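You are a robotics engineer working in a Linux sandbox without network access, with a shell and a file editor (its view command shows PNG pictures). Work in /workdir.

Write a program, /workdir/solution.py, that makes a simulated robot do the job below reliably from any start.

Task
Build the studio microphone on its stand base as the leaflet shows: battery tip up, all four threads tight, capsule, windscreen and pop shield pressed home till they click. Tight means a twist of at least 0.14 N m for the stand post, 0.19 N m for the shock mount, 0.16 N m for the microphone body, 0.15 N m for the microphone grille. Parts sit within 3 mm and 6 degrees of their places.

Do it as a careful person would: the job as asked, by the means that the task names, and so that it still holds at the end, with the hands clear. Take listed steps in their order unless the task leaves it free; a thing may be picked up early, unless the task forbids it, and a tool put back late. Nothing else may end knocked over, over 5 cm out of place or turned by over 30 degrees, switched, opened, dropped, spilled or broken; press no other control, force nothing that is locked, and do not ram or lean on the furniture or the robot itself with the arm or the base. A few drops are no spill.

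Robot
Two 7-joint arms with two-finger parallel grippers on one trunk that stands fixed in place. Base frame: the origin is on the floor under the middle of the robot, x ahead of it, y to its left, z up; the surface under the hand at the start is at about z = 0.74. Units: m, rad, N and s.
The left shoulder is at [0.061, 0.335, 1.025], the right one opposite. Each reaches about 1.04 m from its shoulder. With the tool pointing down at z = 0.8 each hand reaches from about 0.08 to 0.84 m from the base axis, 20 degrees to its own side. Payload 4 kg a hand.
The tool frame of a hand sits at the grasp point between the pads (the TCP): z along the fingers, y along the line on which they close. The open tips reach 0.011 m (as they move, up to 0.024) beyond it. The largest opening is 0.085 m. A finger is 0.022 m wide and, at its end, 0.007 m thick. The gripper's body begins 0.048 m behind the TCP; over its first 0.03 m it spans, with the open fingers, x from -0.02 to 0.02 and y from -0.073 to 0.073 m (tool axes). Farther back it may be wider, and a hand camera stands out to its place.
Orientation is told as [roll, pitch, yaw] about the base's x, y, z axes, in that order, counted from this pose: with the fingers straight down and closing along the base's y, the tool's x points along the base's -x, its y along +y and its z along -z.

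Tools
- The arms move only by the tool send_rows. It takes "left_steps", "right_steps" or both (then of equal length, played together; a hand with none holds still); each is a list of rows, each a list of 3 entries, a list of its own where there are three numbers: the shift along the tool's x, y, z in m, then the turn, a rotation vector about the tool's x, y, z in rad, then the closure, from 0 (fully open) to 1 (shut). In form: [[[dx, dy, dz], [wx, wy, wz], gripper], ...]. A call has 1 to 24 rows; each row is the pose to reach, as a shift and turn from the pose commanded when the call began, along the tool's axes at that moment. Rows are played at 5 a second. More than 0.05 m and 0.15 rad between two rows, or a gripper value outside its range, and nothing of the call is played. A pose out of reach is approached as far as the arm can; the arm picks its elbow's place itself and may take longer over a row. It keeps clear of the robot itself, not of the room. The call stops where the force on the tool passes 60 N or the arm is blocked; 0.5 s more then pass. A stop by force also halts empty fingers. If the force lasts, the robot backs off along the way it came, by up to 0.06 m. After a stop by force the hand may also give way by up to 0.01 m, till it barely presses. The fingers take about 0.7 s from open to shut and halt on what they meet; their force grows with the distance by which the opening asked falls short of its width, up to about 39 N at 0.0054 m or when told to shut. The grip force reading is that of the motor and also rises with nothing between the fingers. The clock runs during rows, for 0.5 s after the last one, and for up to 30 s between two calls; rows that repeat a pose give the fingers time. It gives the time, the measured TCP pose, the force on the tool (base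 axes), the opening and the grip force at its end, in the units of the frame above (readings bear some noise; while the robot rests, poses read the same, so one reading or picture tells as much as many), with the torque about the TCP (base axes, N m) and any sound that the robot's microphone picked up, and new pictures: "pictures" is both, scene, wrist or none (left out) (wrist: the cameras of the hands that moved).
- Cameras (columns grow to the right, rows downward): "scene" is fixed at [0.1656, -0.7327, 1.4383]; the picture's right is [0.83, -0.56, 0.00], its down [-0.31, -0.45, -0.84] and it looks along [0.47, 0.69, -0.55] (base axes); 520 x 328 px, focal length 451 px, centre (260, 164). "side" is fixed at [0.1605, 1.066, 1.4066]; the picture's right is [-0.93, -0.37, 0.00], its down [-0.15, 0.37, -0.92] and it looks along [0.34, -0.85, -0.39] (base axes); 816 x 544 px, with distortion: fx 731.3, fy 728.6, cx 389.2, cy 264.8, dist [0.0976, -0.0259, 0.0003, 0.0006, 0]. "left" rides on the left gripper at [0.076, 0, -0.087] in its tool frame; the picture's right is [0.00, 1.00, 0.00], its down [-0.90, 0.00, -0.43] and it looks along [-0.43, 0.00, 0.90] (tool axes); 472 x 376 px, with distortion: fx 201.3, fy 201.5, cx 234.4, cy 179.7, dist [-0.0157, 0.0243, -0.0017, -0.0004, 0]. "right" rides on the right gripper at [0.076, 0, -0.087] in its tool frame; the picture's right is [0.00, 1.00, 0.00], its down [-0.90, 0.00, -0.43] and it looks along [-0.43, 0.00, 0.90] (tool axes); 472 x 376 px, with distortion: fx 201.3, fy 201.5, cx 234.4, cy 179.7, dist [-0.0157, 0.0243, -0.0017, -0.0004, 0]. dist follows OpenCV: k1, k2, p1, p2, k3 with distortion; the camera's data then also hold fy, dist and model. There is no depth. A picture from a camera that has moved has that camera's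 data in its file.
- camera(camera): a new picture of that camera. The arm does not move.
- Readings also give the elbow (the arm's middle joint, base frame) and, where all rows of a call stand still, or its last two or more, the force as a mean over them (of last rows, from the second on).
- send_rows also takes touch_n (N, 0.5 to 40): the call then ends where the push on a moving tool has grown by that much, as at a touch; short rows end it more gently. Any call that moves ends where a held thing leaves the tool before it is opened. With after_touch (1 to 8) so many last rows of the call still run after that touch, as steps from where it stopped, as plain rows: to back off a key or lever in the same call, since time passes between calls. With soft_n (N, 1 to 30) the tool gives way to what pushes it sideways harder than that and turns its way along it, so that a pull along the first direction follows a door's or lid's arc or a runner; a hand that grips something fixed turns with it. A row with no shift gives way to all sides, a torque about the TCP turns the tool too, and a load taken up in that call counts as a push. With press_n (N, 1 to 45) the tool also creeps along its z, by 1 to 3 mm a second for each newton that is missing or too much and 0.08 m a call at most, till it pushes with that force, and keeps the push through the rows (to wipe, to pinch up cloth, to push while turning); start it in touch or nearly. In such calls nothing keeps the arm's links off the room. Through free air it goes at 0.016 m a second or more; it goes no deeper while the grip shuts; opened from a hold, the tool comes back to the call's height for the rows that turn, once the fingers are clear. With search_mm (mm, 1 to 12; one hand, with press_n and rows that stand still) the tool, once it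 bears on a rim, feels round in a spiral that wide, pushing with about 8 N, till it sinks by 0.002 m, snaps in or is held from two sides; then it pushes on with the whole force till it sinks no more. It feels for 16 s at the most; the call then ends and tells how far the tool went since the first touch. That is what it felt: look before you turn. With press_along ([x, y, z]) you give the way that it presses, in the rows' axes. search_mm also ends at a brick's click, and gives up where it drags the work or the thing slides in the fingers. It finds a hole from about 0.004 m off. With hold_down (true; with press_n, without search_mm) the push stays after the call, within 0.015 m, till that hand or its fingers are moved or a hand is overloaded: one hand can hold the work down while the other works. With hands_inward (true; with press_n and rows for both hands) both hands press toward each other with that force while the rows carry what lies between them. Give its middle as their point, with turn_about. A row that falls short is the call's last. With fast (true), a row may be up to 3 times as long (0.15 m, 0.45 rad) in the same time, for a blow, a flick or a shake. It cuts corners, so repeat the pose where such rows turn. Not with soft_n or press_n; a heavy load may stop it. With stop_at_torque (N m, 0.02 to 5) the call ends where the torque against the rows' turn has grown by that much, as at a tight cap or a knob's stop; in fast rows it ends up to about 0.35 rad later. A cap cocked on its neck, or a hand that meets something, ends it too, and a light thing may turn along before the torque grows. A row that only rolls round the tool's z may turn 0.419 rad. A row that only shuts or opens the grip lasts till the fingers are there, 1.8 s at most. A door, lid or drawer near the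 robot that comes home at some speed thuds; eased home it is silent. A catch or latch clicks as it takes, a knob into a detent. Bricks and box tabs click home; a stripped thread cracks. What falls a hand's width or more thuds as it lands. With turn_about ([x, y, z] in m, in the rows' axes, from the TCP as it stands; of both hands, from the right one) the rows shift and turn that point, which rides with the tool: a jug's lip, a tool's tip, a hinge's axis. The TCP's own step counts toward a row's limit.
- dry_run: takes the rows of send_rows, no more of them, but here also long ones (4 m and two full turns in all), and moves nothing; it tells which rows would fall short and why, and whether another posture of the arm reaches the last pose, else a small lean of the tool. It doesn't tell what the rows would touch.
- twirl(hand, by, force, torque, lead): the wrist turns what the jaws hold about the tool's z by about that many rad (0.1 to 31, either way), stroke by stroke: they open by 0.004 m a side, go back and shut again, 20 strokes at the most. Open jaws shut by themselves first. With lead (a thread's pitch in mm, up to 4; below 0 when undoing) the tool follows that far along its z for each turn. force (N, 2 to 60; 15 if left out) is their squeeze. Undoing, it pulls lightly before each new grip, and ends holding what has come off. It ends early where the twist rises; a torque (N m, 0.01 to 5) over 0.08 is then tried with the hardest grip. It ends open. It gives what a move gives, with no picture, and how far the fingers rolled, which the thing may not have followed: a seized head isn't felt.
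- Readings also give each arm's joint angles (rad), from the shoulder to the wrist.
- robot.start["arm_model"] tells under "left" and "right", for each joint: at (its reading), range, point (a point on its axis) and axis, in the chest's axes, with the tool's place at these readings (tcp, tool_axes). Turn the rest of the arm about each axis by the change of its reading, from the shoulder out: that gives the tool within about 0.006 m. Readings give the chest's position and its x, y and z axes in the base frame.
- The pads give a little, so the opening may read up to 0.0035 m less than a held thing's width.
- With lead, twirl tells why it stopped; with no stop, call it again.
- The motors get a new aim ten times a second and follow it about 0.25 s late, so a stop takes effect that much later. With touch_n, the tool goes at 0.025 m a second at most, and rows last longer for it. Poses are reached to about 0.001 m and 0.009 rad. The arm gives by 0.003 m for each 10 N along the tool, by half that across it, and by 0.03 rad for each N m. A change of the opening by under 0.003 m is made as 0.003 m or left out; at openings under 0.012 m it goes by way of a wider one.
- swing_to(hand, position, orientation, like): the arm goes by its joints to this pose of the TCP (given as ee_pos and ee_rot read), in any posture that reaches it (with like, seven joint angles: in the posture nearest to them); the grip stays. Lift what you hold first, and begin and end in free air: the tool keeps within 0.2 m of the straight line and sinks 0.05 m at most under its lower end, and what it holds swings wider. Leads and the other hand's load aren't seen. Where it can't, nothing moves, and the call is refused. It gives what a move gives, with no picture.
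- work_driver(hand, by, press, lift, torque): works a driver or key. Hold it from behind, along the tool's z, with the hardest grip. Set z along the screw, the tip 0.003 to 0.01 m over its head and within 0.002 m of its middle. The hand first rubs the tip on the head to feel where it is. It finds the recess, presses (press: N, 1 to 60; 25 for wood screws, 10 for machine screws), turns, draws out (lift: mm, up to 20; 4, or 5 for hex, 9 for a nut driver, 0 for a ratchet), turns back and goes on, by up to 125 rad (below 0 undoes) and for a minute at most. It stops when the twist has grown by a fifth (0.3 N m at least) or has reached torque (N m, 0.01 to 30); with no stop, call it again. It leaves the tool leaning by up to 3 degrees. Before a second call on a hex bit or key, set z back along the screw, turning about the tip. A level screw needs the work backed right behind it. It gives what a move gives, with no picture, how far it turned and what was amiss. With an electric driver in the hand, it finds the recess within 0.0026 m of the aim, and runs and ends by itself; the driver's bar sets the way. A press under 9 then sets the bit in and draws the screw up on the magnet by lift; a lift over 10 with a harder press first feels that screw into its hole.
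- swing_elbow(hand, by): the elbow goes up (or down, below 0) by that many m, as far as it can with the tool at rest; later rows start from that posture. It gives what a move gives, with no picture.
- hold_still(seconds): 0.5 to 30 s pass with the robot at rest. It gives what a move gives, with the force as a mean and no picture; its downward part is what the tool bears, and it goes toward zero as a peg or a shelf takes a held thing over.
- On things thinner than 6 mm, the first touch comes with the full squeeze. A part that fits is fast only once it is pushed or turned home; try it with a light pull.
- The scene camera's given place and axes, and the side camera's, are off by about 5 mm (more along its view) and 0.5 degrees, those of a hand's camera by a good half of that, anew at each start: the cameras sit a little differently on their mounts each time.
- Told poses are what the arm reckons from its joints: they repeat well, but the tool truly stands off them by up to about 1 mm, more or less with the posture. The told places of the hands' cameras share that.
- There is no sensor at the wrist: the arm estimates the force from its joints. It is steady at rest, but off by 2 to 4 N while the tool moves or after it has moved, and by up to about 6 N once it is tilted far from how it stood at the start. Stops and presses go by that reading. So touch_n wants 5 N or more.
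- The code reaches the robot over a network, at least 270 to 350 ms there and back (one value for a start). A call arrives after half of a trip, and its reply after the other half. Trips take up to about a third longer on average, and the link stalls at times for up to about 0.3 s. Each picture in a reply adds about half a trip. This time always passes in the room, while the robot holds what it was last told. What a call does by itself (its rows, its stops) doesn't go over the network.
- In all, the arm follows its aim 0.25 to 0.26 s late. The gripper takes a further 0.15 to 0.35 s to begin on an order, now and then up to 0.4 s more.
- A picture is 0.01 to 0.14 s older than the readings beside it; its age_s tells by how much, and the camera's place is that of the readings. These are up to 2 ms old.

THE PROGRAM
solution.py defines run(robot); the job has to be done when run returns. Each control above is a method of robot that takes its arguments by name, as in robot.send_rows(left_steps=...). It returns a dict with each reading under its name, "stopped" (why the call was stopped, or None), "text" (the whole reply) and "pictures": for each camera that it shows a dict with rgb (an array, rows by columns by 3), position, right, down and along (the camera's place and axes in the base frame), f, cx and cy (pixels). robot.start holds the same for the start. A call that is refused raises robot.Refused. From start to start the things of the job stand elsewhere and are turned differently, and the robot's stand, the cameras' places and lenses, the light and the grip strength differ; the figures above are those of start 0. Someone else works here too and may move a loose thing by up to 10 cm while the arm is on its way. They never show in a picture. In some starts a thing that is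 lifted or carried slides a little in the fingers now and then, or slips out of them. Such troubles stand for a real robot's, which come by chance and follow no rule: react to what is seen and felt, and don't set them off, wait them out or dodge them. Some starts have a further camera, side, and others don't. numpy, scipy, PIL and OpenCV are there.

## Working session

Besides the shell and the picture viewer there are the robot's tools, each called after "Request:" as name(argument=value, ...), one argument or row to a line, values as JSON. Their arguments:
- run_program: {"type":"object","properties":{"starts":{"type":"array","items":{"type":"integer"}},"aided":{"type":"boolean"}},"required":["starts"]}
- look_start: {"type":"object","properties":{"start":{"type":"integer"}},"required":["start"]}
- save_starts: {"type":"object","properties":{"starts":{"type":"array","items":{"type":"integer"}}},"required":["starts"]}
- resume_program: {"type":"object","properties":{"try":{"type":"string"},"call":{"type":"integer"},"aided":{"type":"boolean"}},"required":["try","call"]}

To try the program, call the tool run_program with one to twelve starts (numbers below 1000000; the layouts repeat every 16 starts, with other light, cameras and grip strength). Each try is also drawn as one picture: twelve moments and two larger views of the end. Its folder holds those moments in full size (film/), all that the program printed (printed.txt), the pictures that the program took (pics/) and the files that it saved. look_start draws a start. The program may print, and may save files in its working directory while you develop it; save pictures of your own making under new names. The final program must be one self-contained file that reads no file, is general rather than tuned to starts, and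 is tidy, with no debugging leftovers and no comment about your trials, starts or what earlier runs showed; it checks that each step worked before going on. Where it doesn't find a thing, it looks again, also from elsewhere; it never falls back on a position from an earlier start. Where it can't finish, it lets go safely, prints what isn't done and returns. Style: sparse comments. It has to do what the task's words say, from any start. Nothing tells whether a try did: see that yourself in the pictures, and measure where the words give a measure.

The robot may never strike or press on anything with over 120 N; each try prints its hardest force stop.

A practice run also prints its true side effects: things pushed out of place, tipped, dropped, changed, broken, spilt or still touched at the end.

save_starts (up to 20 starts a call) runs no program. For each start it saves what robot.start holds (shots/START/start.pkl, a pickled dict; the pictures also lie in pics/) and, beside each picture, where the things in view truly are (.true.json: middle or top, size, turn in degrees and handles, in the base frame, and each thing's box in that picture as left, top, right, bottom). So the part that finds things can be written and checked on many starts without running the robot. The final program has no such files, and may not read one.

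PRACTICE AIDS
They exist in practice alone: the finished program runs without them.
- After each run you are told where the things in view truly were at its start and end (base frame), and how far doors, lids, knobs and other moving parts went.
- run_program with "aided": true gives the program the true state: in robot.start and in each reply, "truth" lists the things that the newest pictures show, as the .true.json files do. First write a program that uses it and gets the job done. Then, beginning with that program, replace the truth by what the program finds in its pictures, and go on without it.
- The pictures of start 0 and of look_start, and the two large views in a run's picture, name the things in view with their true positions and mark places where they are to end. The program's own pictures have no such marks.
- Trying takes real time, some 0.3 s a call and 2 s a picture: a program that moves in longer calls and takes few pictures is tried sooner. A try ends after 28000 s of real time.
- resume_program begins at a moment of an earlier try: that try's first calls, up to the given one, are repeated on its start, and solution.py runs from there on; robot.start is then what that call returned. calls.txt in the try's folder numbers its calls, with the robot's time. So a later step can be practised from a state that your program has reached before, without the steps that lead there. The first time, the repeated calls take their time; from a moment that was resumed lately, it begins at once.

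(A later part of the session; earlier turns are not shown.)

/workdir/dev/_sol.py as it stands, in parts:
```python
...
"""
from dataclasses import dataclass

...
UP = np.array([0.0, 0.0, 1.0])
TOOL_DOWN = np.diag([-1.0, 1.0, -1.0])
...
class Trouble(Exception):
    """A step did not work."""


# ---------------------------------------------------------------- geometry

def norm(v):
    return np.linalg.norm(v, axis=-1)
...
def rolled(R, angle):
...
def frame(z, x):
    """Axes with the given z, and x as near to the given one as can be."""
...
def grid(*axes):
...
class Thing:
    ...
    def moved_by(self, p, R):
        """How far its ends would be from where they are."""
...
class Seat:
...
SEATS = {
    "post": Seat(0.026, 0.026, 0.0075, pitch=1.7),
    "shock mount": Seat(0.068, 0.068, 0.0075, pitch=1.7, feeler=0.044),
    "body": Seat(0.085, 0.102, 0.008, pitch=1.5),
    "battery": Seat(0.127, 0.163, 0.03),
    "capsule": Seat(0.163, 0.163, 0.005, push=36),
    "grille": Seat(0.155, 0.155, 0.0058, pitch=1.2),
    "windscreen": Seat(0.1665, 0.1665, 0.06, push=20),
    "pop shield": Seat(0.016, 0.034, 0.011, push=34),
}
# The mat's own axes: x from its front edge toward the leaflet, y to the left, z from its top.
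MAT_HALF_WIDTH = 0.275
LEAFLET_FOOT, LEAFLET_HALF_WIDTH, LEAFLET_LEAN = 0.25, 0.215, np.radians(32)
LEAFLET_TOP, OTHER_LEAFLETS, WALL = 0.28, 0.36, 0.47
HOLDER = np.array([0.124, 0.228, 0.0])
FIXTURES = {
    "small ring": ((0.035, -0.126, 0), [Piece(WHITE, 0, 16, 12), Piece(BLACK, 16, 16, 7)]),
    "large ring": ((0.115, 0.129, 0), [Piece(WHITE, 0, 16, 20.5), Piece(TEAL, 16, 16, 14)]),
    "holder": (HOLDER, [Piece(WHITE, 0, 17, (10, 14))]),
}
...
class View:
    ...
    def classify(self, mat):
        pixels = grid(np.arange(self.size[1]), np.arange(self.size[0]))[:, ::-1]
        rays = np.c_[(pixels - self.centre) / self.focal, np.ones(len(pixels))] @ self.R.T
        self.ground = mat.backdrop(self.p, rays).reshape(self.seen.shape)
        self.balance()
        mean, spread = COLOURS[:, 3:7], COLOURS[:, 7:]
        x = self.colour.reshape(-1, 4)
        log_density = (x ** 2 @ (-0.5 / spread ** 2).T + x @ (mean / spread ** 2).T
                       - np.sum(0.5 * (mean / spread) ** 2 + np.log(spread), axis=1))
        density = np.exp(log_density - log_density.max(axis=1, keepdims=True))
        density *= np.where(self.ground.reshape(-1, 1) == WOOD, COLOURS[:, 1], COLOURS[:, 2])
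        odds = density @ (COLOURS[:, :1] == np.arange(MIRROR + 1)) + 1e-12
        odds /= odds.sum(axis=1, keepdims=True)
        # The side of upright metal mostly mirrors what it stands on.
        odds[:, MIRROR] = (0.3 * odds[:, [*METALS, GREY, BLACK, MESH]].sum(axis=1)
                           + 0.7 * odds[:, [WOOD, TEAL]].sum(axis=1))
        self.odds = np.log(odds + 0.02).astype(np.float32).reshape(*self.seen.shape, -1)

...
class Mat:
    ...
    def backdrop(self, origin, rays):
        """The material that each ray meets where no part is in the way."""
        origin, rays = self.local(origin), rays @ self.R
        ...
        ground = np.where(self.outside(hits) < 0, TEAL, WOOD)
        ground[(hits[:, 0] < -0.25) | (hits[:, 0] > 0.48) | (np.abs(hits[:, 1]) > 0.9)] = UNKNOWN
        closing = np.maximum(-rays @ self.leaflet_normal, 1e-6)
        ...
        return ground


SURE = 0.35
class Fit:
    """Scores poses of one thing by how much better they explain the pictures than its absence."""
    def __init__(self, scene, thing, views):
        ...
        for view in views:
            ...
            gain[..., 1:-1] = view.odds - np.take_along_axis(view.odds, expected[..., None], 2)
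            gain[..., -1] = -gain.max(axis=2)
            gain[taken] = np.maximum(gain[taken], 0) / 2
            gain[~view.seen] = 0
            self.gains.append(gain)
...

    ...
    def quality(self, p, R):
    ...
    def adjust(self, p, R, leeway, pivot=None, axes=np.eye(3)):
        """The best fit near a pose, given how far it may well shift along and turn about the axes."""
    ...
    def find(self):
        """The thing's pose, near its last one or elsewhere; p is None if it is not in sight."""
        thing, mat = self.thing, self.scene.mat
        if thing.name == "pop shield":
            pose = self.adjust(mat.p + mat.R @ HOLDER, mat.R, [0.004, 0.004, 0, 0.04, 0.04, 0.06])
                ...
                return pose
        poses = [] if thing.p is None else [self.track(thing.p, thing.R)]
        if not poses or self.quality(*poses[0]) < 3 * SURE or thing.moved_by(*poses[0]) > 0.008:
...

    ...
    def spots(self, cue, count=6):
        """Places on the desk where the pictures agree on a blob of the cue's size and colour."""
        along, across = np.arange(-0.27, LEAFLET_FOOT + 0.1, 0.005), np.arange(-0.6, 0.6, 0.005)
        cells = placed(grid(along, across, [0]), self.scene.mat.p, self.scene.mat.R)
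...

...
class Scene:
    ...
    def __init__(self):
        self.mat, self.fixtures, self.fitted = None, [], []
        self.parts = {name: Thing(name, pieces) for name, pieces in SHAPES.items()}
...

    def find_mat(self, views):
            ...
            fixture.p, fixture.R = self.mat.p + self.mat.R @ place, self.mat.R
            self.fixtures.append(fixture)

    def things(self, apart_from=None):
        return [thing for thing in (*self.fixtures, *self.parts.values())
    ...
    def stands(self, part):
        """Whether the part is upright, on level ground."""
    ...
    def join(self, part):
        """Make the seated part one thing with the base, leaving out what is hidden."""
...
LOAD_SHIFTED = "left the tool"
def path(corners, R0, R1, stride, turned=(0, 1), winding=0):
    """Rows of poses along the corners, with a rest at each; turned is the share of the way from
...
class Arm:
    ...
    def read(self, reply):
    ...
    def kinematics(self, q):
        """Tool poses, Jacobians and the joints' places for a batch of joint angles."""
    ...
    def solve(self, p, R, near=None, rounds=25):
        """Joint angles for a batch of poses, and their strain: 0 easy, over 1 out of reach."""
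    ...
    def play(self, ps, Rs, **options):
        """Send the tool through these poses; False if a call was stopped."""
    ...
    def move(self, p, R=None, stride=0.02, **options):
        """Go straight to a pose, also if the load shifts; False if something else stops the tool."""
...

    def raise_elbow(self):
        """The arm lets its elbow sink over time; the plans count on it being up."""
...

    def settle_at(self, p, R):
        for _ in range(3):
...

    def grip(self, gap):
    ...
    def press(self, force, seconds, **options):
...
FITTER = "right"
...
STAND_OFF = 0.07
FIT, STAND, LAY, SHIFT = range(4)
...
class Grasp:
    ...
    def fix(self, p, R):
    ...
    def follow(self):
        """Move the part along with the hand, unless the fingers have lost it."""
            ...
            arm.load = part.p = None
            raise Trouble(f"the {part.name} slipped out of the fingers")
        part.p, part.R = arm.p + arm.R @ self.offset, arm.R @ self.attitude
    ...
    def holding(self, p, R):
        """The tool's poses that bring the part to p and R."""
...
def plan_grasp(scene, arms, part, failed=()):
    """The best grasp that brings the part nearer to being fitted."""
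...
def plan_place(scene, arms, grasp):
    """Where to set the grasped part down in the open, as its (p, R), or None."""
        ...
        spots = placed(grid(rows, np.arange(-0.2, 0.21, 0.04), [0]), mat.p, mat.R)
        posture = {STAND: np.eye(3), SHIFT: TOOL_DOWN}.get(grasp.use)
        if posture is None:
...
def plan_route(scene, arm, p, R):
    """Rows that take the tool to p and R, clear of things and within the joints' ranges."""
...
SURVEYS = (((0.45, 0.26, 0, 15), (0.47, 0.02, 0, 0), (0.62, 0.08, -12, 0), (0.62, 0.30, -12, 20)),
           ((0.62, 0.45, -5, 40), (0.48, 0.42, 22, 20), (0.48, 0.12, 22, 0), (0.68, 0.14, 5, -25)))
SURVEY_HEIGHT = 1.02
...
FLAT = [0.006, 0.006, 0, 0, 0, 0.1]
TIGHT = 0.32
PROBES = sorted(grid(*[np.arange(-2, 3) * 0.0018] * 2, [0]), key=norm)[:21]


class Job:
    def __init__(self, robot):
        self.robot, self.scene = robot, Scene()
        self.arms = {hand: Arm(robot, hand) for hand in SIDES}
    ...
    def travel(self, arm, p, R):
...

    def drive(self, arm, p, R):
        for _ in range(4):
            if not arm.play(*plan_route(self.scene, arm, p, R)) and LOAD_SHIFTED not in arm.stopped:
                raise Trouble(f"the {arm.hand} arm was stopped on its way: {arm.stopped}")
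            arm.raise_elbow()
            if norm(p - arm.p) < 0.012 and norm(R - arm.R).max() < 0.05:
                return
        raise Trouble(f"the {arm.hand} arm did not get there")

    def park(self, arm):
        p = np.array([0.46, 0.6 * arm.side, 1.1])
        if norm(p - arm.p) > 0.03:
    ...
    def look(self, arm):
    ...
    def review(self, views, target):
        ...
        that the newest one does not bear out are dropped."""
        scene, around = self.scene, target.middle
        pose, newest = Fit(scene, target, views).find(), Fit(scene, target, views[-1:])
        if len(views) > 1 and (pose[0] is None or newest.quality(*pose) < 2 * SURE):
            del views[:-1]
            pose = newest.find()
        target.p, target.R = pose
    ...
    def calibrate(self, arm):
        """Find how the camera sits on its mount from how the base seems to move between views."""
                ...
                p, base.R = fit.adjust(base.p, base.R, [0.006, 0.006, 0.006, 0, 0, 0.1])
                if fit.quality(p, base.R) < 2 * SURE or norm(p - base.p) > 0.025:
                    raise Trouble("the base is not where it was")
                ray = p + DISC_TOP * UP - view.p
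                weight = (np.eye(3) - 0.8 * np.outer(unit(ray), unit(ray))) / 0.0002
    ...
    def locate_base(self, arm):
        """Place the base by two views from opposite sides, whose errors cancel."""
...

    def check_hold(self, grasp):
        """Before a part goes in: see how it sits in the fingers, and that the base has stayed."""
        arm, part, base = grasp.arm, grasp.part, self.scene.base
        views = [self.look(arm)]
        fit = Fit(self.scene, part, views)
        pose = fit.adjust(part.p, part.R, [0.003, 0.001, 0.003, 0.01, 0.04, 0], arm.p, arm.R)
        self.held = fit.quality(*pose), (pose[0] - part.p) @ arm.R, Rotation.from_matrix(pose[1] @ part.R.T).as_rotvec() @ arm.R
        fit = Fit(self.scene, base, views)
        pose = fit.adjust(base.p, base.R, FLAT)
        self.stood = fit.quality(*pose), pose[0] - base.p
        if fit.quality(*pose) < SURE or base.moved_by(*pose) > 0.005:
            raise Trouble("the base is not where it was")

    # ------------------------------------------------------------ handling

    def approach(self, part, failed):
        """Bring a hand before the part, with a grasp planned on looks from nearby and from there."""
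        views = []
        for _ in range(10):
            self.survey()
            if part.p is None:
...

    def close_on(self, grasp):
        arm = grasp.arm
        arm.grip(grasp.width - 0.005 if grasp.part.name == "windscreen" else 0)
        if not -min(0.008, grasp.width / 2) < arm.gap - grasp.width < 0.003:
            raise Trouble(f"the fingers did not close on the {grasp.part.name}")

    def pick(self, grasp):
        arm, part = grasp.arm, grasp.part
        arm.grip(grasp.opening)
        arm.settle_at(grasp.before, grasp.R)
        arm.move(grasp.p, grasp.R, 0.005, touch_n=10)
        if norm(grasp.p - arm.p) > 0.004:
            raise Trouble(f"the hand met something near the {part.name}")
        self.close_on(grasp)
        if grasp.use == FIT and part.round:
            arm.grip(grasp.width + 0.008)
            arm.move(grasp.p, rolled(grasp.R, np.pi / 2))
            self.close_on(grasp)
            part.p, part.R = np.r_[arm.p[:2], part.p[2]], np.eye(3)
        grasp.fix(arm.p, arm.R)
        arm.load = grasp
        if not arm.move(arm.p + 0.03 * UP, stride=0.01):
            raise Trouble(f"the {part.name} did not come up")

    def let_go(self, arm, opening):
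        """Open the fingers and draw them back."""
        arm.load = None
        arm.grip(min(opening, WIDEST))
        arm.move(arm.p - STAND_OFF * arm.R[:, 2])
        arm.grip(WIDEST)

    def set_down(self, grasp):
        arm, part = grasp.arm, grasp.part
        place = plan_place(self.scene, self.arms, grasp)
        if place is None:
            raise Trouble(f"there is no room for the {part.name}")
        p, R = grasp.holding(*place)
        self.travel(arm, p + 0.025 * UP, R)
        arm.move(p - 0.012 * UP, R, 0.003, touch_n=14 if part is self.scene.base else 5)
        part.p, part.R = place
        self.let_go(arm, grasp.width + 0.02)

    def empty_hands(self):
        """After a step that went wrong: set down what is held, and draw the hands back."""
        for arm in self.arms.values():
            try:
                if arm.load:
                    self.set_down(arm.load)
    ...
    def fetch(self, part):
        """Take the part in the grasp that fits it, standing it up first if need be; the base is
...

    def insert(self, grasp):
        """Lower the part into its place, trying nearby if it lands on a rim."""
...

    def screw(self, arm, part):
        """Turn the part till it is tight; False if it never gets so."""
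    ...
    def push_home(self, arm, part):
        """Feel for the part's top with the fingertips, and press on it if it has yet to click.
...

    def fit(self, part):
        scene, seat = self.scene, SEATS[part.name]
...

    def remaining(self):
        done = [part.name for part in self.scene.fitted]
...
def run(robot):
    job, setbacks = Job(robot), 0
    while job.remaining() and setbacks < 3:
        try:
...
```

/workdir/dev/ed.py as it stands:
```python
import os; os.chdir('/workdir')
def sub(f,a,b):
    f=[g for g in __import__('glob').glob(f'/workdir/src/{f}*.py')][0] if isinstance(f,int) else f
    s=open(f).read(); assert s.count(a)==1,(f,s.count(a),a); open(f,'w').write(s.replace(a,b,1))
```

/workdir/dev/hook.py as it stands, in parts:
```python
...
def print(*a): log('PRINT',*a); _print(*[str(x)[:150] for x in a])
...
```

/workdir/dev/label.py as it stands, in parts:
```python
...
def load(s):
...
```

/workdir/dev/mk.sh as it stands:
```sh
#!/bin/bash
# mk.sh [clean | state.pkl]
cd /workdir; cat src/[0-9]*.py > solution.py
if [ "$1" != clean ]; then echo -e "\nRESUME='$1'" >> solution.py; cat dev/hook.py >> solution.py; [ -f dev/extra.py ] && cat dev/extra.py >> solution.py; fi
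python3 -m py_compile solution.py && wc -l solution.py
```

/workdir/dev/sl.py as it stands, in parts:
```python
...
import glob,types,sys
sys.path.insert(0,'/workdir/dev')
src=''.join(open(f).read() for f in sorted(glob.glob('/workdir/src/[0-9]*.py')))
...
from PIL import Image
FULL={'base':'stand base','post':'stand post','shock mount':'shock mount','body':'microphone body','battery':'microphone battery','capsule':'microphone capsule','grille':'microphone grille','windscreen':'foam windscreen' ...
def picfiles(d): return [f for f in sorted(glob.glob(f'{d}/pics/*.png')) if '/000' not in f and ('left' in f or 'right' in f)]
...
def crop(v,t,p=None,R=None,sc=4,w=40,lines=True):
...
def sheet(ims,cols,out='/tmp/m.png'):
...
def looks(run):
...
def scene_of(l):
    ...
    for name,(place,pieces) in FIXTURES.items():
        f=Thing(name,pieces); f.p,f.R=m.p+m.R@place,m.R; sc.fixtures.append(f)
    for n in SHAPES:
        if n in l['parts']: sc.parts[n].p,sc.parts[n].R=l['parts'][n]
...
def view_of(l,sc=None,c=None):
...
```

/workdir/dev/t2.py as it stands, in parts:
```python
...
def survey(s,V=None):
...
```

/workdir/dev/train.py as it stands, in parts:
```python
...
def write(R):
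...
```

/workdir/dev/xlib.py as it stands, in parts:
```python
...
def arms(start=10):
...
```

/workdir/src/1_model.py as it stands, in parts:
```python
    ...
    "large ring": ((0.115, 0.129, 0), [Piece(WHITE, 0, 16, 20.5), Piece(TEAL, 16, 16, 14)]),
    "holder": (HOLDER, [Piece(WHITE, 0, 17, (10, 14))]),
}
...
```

View /tmp/m.png

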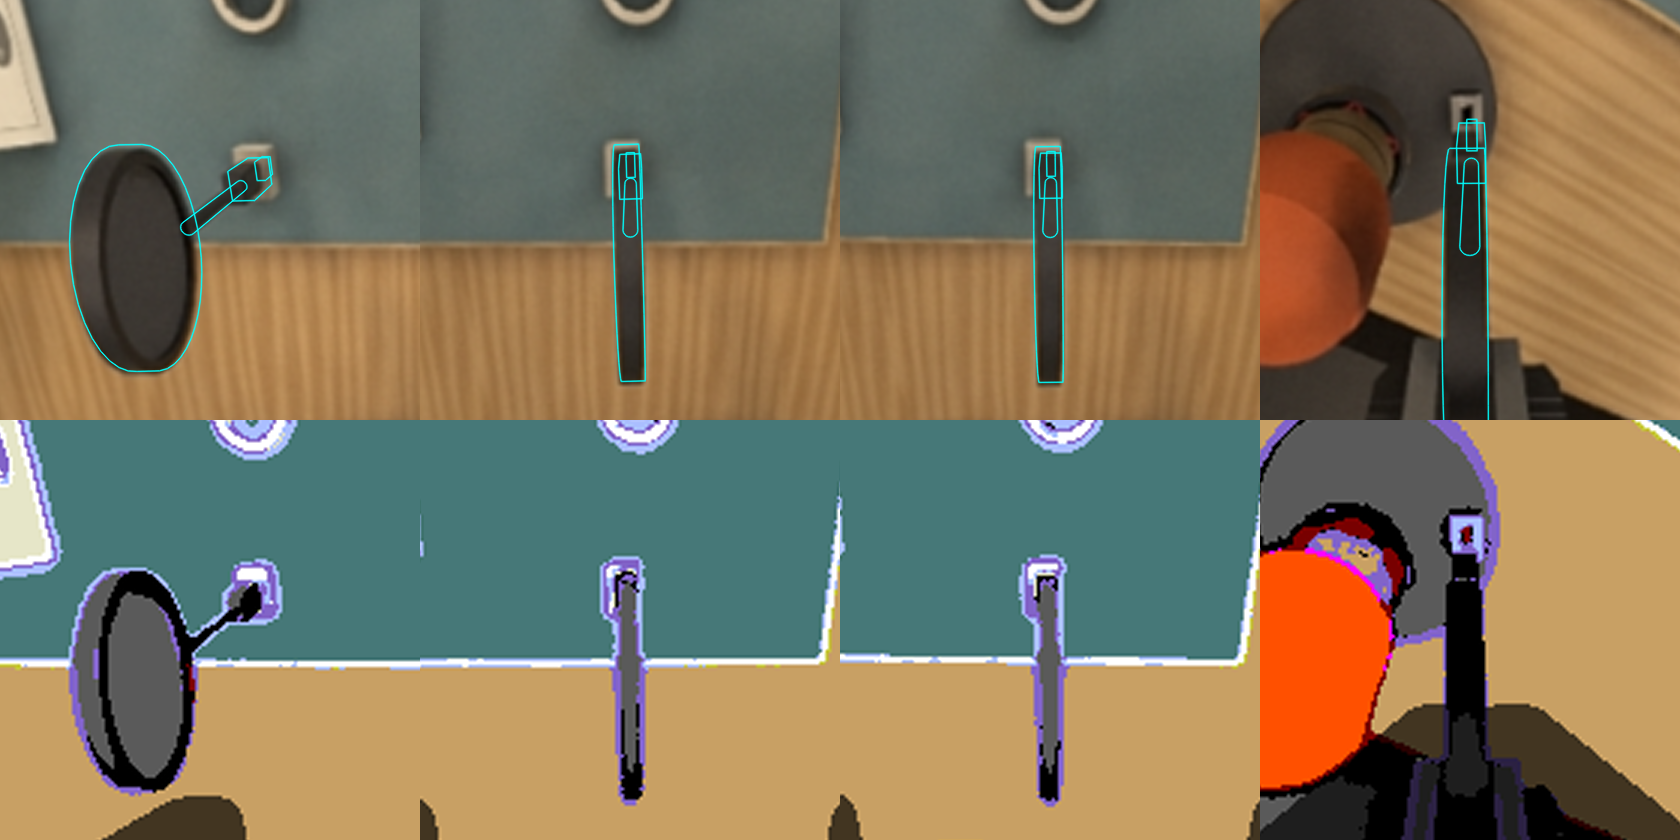

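```bash
cd /workdir; export OMP_NUM_THREADS=1 OPENBLAS_NUM_THREADS=1; cat > /tmp/e.py <<'E'
import sys; sys.path.insert(0,'/workdir/dev')
from ed import sub
def between(n,a,b,new):
    f=__import__('glob').glob(f'/workdir/src/{n}*.py')[0]; s=open(f).read(); i=s.index(a); j=s.index(b,i) if b else len(s)
    open(f,'w').write(s[:i]+new+s[j:])
open('/workdir/dev/ed.py','a').write('''def between(n,a,b,new):
    f=__import__('glob').glob(f'/workdir/src/{n}*.py')[0]; s=open(f).read(); i=s.index(a); j=s.index(b,i) if b else len(s)
    open(f,'w').write(s[:i]+new+s[j:])
''')
sub(1,'"body": Seat(0.085, 0.102, 0.008','"body": Seat(0.085, 0.102, 0.014')
sub(1,'Seat(0.163, 0.163, 0.005','Seat(0.163, 0.163, 0.011')
sub(1,'Seat(0.016, 0.034, 0.011','Seat(0.016, 0.034, 0.014')
sub(1,'Seat(0.155, 0.155, 0.0058','Seat(0.155, 0.155, 0.005')
sub(1,'feeler=0.044','feeler=0.048')
sub(1,'MAT_HALF_WIDTH = 0.275\n','MAT_HALF_WIDTH, DESK_EDGE = 0.275, -0.255\n')
sub(1,'''    """A step did not work."""
''','''    """A step did not work."""


class Slipped(Trouble):
    """A part has left the fingers."""
''')
sub(3,'(hits[:, 0] < -0.25)','(hits[:, 0] < DESK_EDGE)')
sub(3,'''        # The side of upright''','''        odds[:, [GREY, BLACK]] = odds[:, [GREY, BLACK]] @ [[1, 0.4], [0.2, 1]]
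        # The side of upright''')
sub(4,'''            gain[..., -1] = -gain.max(axis=2)
''','''            gain[..., -1] = -gain.max(axis=2)
            gain[expected == UNKNOWN] = np.clip(gain[expected == UNKNOWN], -1, 0.2)
''')
sub(4,'np.arange(-0.27, LEAFLET_FOOT','np.arange(DESK_EDGE, LEAFLET_FOOT')
between(4,'        thing, mat = self.thing, self.scene.mat\n','        poses = [] if','''        thing, holder = self.thing, self.scene.holder
        if thing.name == "pop shield":
            pose = self.adjust(holder.p, holder.R, [0.0007, 0.0007, 0, 0.04, 0.04, 0.05])
            if self.quality(*pose) > 2 * SURE:
                return pose
''')
sub(4,'''            self.fixtures.append(fixture)
''','''            self.fixtures.append(fixture)
        self.holder = self.fixtures[-1]
''')
sub(4,'self.mat, self.fixtures, self.fitted = None, [], []','self.mat, self.holder, self.fixtures, self.fitted = None, None, [], []')
sub(1,'HOLDER = np.array([0.124, 0.228, 0.0])\n','')
sub(1,'"holder": (HOLDER, ','"holder": ((0.124, 0.228, 0), ')
between(5,'    def raise_elbow','    def settle_at','''    def mend_posture(self):
        """The arm lets its elbow sink, or begins with its shoulder turned round; the plans count
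        on the elbow being up."""
        q = self.solve(self.p[None], self.R[None])[0][0]
        if self.p[2] > 1.0 and not self.load and abs(q[0] - self.q[0]) > 1.0:
            angles = Rotation.from_matrix(self.R @ TOOL_DOWN).as_euler("xyz")
            with suppress(self.robot.Refused):
                self.read(self.robot.swing_to(hand=self.hand, position=self.p.tolist(),
                                              orientation=angles.tolist(), like=q.tolist()))
        wanted, now = self.kinematics(np.array([q, self.q]))[3][:, 3, 2]
        if wanted - now > 0.015:
            self.read(self.robot.swing_elbow(hand=self.hand, by=float(wanted - now)))

''')
sub(1,'from dataclasses import','from contextlib import suppress\nfrom dataclasses import')
sub(6,'raise Trouble(f"the {part.name} slipped','raise Slipped(f"the {part.name} slipped')
sub(6,'{STAND: np.eye(3), SHIFT: TOOL_DOWN}','{FIT: np.eye(3), STAND: np.eye(3), SHIFT: TOOL_DOWN}')
sub(7,'(0.48, 0.42, 22, 20), (0.48, 0.12, 22, 0), (0.68, 0.14, 5, -25)','(0.44, 0.40, 16, 40), (0.44, 0.12, 20, 10), (0.54, 0.12, 0, 90)')
between(7,'PROBES = ','\n\nclass Job','PROBES = sorted(grid(*[np.arange(-3, 4) * 0.0017] * 2, [0]), key=norm)[:29]\n')
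between(7,'    def drive','    def park','''    def drive(self, arm, p, R):
        arm.mend_posture()
        for _ in range(4):
            if not arm.play(*plan_route(self.scene, arm, p, R)) and LOAD_SHIFTED not in arm.stopped:
                raise Trouble(f"the {arm.hand} arm was stopped on its way: {arm.stopped}")
            arm.mend_posture()
            if norm(p - arm.p) < 0.012 and norm(R - arm.R).max() < 0.05:
                return
        raise Trouble(f"the {arm.hand} arm did not get there")

''')
sub(7,'''        scene, around = self.scene, target.middle
''','''        scene, around = self.scene, target.middle
        if target.name == "pop shield":
            holder = scene.holder
            holder.p, _ = Fit(scene, holder, views).adjust(holder.p, holder.R, [0.004, 0.004, 0, 0, 0, 0])
''')
sub(7,'''> 0.025:
                    raise''','''> 0.025:
                    base.p = None
                    raise''')
between(7,'    def check_hold','    # ------------------------------------------------------------ handling','''    def check_hold(self, grasp):
        """Before a part goes in: see that the base has stayed, and how the part sits in the hand."""
        arm, part, base = grasp.arm, grasp.part, self.scene.base
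        views = [self.look(arm)]
        fit = Fit(self.scene, base, views)
        pose = fit.adjust(base.p, base.R, FLAT)
        self.stood = fit.quality(*pose), pose[0] - base.p
        if fit.quality(*pose) < SURE or base.moved_by(*pose) > 0.004:
            raise Trouble("the base is not where it was")
        fit = Fit(self.scene, part, views)
        pose = fit.adjust(part.p, part.R, [0.001, 0.001, 0.004, 0.01, 0.01, 0], arm.p, arm.R)
        self.held = fit.quality(*pose), (pose[0] - part.p) @ arm.R, Rotation.from_matrix(pose[1] @ part.R.T).as_rotvec() @ arm.R
        if part.name == "windscreen" and fit.quality(*pose) < SURE:
            arm.load = part.p = None
            raise Slipped("the windscreen slipped out of the fingers")
        if not part.round:
            part.p, part.R = pose
            grasp.fix(arm.p, arm.R)

''')
between(7,'    def close_on','    def let_go','''    def close_on(self, grasp):
        arm = grasp.arm
        arm.grip(grasp.width - 0.005 if grasp.part.name == "windscreen" else 0)
        if not -min(0.008, grasp.width / 2) < arm.gap - grasp.width < 0.004:
            raise Trouble(f"the fingers did not close on the {grasp.part.name}")

    def reach(self, grasp, p, R):
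        """Put the open fingers round the part."""
        arm = grasp.arm
        arm.grip(grasp.opening)
        arm.settle_at(p - STAND_OFF * R[:, 2], R)
        arm.move(p, R, 0.005, touch_n=10)
        if norm(p - arm.p) > 0.004:
            raise Trouble(f"the hand met something near the {grasp.part.name}")

    def pick(self, grasp):
        arm, part = grasp.arm, grasp.part
        self.reach(grasp, grasp.p, grasp.R)
        self.close_on(grasp)
        if grasp.use == FIT and part.round:
            arm.grip(grasp.width + 0.008)
            arm.move(grasp.p, rolled(grasp.R, np.pi / 2))
            self.close_on(grasp)
            part.p, part.R = np.r_[arm.p[:2], part.p[2]], np.eye(3)
        grasp.fix(arm.p, arm.R)
        arm.load = grasp
        if not arm.move(arm.p + 0.03 * UP, stride=0.01):
            raise Trouble(f"the {part.name} did not come up")

''')
between(7,'    def set_down','    def empty_hands','''    def set_down(self, grasp):
        arm, part, holder = grasp.arm, grasp.part, self.scene.holder
        if part.name == "pop shield":
            place = holder.p, holder.R
            self.probe(arm, *grasp.holding(*place), holder.length, SEATS[part.name].inside)
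        else:
            place = plan_place(self.scene, self.arms, grasp)
            if place is None:
                raise Trouble(f"there is no room for the {part.name}")
            p, R = grasp.holding(*place)
            self.travel(arm, p + 0.025 * UP, R)
            arm.move(p - 0.009 * UP, R, 0.003, touch_n=14 if part is self.scene.base else 5)
        part.p, part.R = place
        self.let_go(arm, grasp.width + 0.02)

''')
between(7,'    def insert(','    def screw','''    def probe(self, arm, p, R, over, inside):
        """Lower the load till the tool is about at p, trying nearby if it lands on a rim. A load
        that has slid in the fingers stops early even in its hole, so depths are also compared."""
        self.travel(arm, p + UP * (over + 0.016), R)
        offsets, heights = list(PROBES), []
        while offsets and len(heights) < 2 * len(PROBES):
            offset = offsets.pop(0)
            arm.settle_at(np.r_[p[:2], arm.p[2]] + offset, R)
            arm.move(p + offset - 0.004 * UP, R, 0.002, touch_n=5)
            height = arm.p[2] - p[2]
            if height < inside or (heights and height < heights[-1][0] - 0.003):
                return
            if heights and height > heights[-1][0] + 0.003:
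                offsets.insert(0, heights[-1][1])
            heights.append((height, offset))
            arm.move(arm.p + 0.008 * UP, R)
        raise Trouble(f"the {arm.load.part.name} did not go in")

    def insert(self, grasp):
        """Bring the part to its seat; returns the tool's axes there."""
        arm, part, seat, base = grasp.arm, grasp.part, SEATS[grasp.part.name], self.scene.base
        over = (base.length if part.round else seat.joint) - seat.bottom
        p, R = grasp.holding(*self.scene.seat(part))
        if part.round:
            Rs = rolled(grasp.R, np.linspace(-np.pi, np.pi, 13))
            strain = arm.solve(np.tile(p, (13, 1)), Rs)[1]
            R = frame(-UP, Rs[np.argmin(strain + 0.1 * norm(Rs - grasp.R).max(axis=1))][:, 0])
        self.travel(arm, p + UP * (over + 0.016) + 0.05 * base.R[:, 0], R)
        self.check_hold(grasp)
        if not part.round:
            p, R = grasp.holding(*self.scene.seat(part))
        try:
            self.probe(arm, p, R, over, seat.inside)
        except Slipped as slip:
            print(slip)
        return p, R

''')
between(7,'    def fit(self','    def remaining','''    def take_off(self, grasp):
        """Lift a part that sits badly off its seat again."""
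        arm, part, pitch = grasp.arm, grasp.part, SEATS[grasp.part.name].pitch
        if pitch:
            arm.read(self.robot.twirl(hand=arm.hand, by=-8 * np.pi, force=30, lead=-pitch))
        self.close_on(grasp)
        if arm.move(arm.p + 0.06 * UP, stride=0.004, touch_n=9):
            arm.load = grasp
            grasp.follow()

    def fit(self, part):
        scene, seat = self.scene, SEATS[part.name]
        grasp = self.fetch(part)
        arm, grasp.opening = grasp.arm, grasp.width + 0.016
        arm.heard = ""
        p, R = self.insert(grasp)
        held, arm.load = bool(arm.load), None
        part.p, part.R = scene.seat(part)
        for _ in range(3):
            tight = held and seat.pitch and self.screw(arm, part)
            if held and not part.round:
                arm.press(0.8 * seat.push, 2)
            self.let_go(arm, grasp.width + 0.008)
            excess = self.push_home(arm, part)
            if excess < -0.005:
                part.p = None
                raise Trouble(f"the {part.name} did not stay on")
            if excess < 0.002 and (tight or not seat.pitch) and ("snap" in arm.heard or not seat.push):
                return scene.join(part)
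            print(f"the {part.name} is not home yet")
            self.reach(grasp, p + excess * UP, R)
            self.close_on(grasp)
            held = True
        self.take_off(grasp)
        raise Trouble(f"the {part.name} would not go home")

    def advance(self):
        """Do the next step."""
        scene, base = self.scene, self.scene.base
        self.survey()
        if base not in scene.fitted or base.p is None or not scene.stands(base):
            self.fetch(base)
            scene.fitted += [base] * (base not in scene.fitted)
        for arm in self.arms.values():
            if not arm.correction.any():
                self.calibrate(arm)
        part = scene.parts[self.remaining()[0]]
        self.locate_base(self.arms[FITTER] if part.round else plan_grasp(scene, self.arms, part).arm)
        self.fit(part)

''')
sub(7,'setbacks < 3','setbacks < 4')
sub('dev/sl.py',"sc.fixtures.append(f)\n","sc.fixtures.append(f); sc.holder=f\n")
E
python3 /tmp/e.py; dev/mk.sh; python3 dev/t2.py | grep -c . ; python3 dev/t2.py 7 11 15; cat > /tmp/a.py <<'E'
import sys; sys.path.insert(0,'/workdir/dev')
from sl import *
np.set_printoptions(precision=2,suppress=True,linewidth=200)
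class RB: pass
rb=RB(); rb.start=pickle.load(open(f'/workdir/shots/0/start.pkl','rb')); a=Arm(rb,'right'); l=Arm(rb,'left')
for arm in (a,l):
  for x,y,pitch,yaw in SURVEYS[1]:
    R=Rotation.from_euler("yz",[pitch,arm.side*yaw],degrees=True).as_matrix()@TOOL_DOWN; print(x,y,*arm.solve(np.array([[x,arm.side*y,1.02]]),R[None]))
L=looks('022_start1'); sc=scene_of(L[501]); V=[view_of(L[n],sc) for n in (497,499)]; h=sc.holder; t=sc.parts['pop shield']
print(h.p*1e3,t.p*1e3)
for i in range(2):
    h.p,_=Fit(sc,h,V).adjust(h.p,h.R,[.004,.004,0,0,0,0]); f=Fit(sc,t,V); t.p,t.R=f.find(); print(h.p*1e3,t.p*1e3,t.middle*1e3,np.degrees(t.axis),f.quality(t.p,t.R))
sheet([crop(v,x,sc=8,w=25) for v in V for x in [h]],2)
E
python3 /tmp/a.py
```

```text
1563 solution.py
17
          pop shield|         base|   windscreen|  shock mount|         body|       grille|      capsule|      battery|         post
 7  6s    3   -0 2.5|   6*  -2 3.4|   8*   0 3.2|   2    0 2.2|   6*  -1 2.7|   8*  -1 2.5|   5   -0 1.5|   6*   0 2.1|   6*   0 2.4
11  6s    3   -2 2.5|   1    0 3.1|   1    0 2.7|   3    0 2.1|   1   -1 1.9|   1    1 2.4|   4   -0 1.8|   4    0 1.2|   3    0 0.7
15  6s    4   -1 2.7|   6*   0 3.3|   5*  -1 3.4|   5*   0 2.6|   5   -1 2.2|   4    0 1.9|   6*  -7 2.2|   6*   3 1.5|   5*  -6 1.1
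0.62 0.45 [[-0.19  0.6   0.01  1.11  0.04  1.36  2.63]] [0.01]
0.44 0.4 [[-0.28  0.4  -0.01  1.48 -0.11  1.52  2.74]] [0.15]
0.44 0.12 [[ 0.36  0.54 -0.03  1.27 -0.17  1.63  2.6 ]] [0.01]
0.54 0.12 [[ 0.41  0.54  0.    1.22 -0.    1.39  1.16]] [0.]
0.62 0.45 [[-0.19  0.6   0.01  1.11  0.04  1.36  2.63]] [0.]
0.44 0.4 [[-0.28  0.4  -0.01  1.48 -0.11  1.52  2.74]] [0.15]
0.44 0.12 [[ 0.36  0.54 -0.03  1.27 -0.17  1.63  2.6 ]] [0.01]
0.54 0.12 [[ 0.41  0.54  0.    1.22 -0.    1.39  1.16]] [0.]
[579.49 181.23 752.  ] [575.5  181.69 752.  ]
[580.56 182.48 752.  ] [580.3  182.22 752.  ] [573.76 182.86 860.8 ] [-3.43  0.34 57.19] 2.512031399821304
[580.56 182.48 752.  ] [580.3  182.22 752.  ] [573.76 182.86 860.8 ] [-3.43  0.34 57.19] 2.512031399821304
```

View /tmp/m.png

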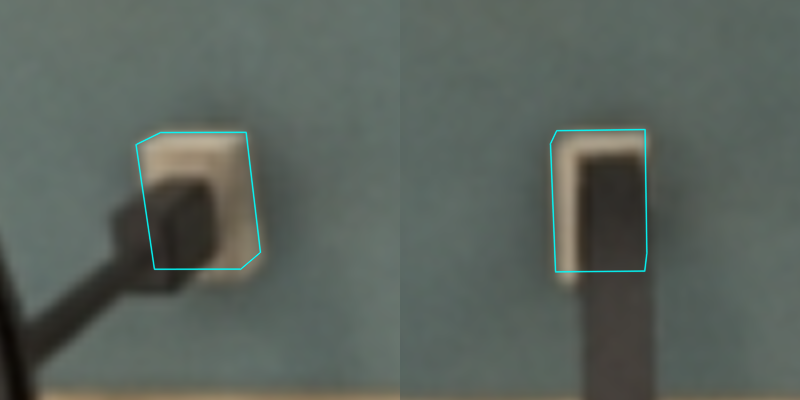

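```bash
cd /workdir; sed -i 's/Piece(WHITE, 0, 17, (10, 14))/Piece(WHITE, 0, 17, (10, 15))/' src/1_model.py; dev/mk.sh
```

```text
1563 solution.py
```

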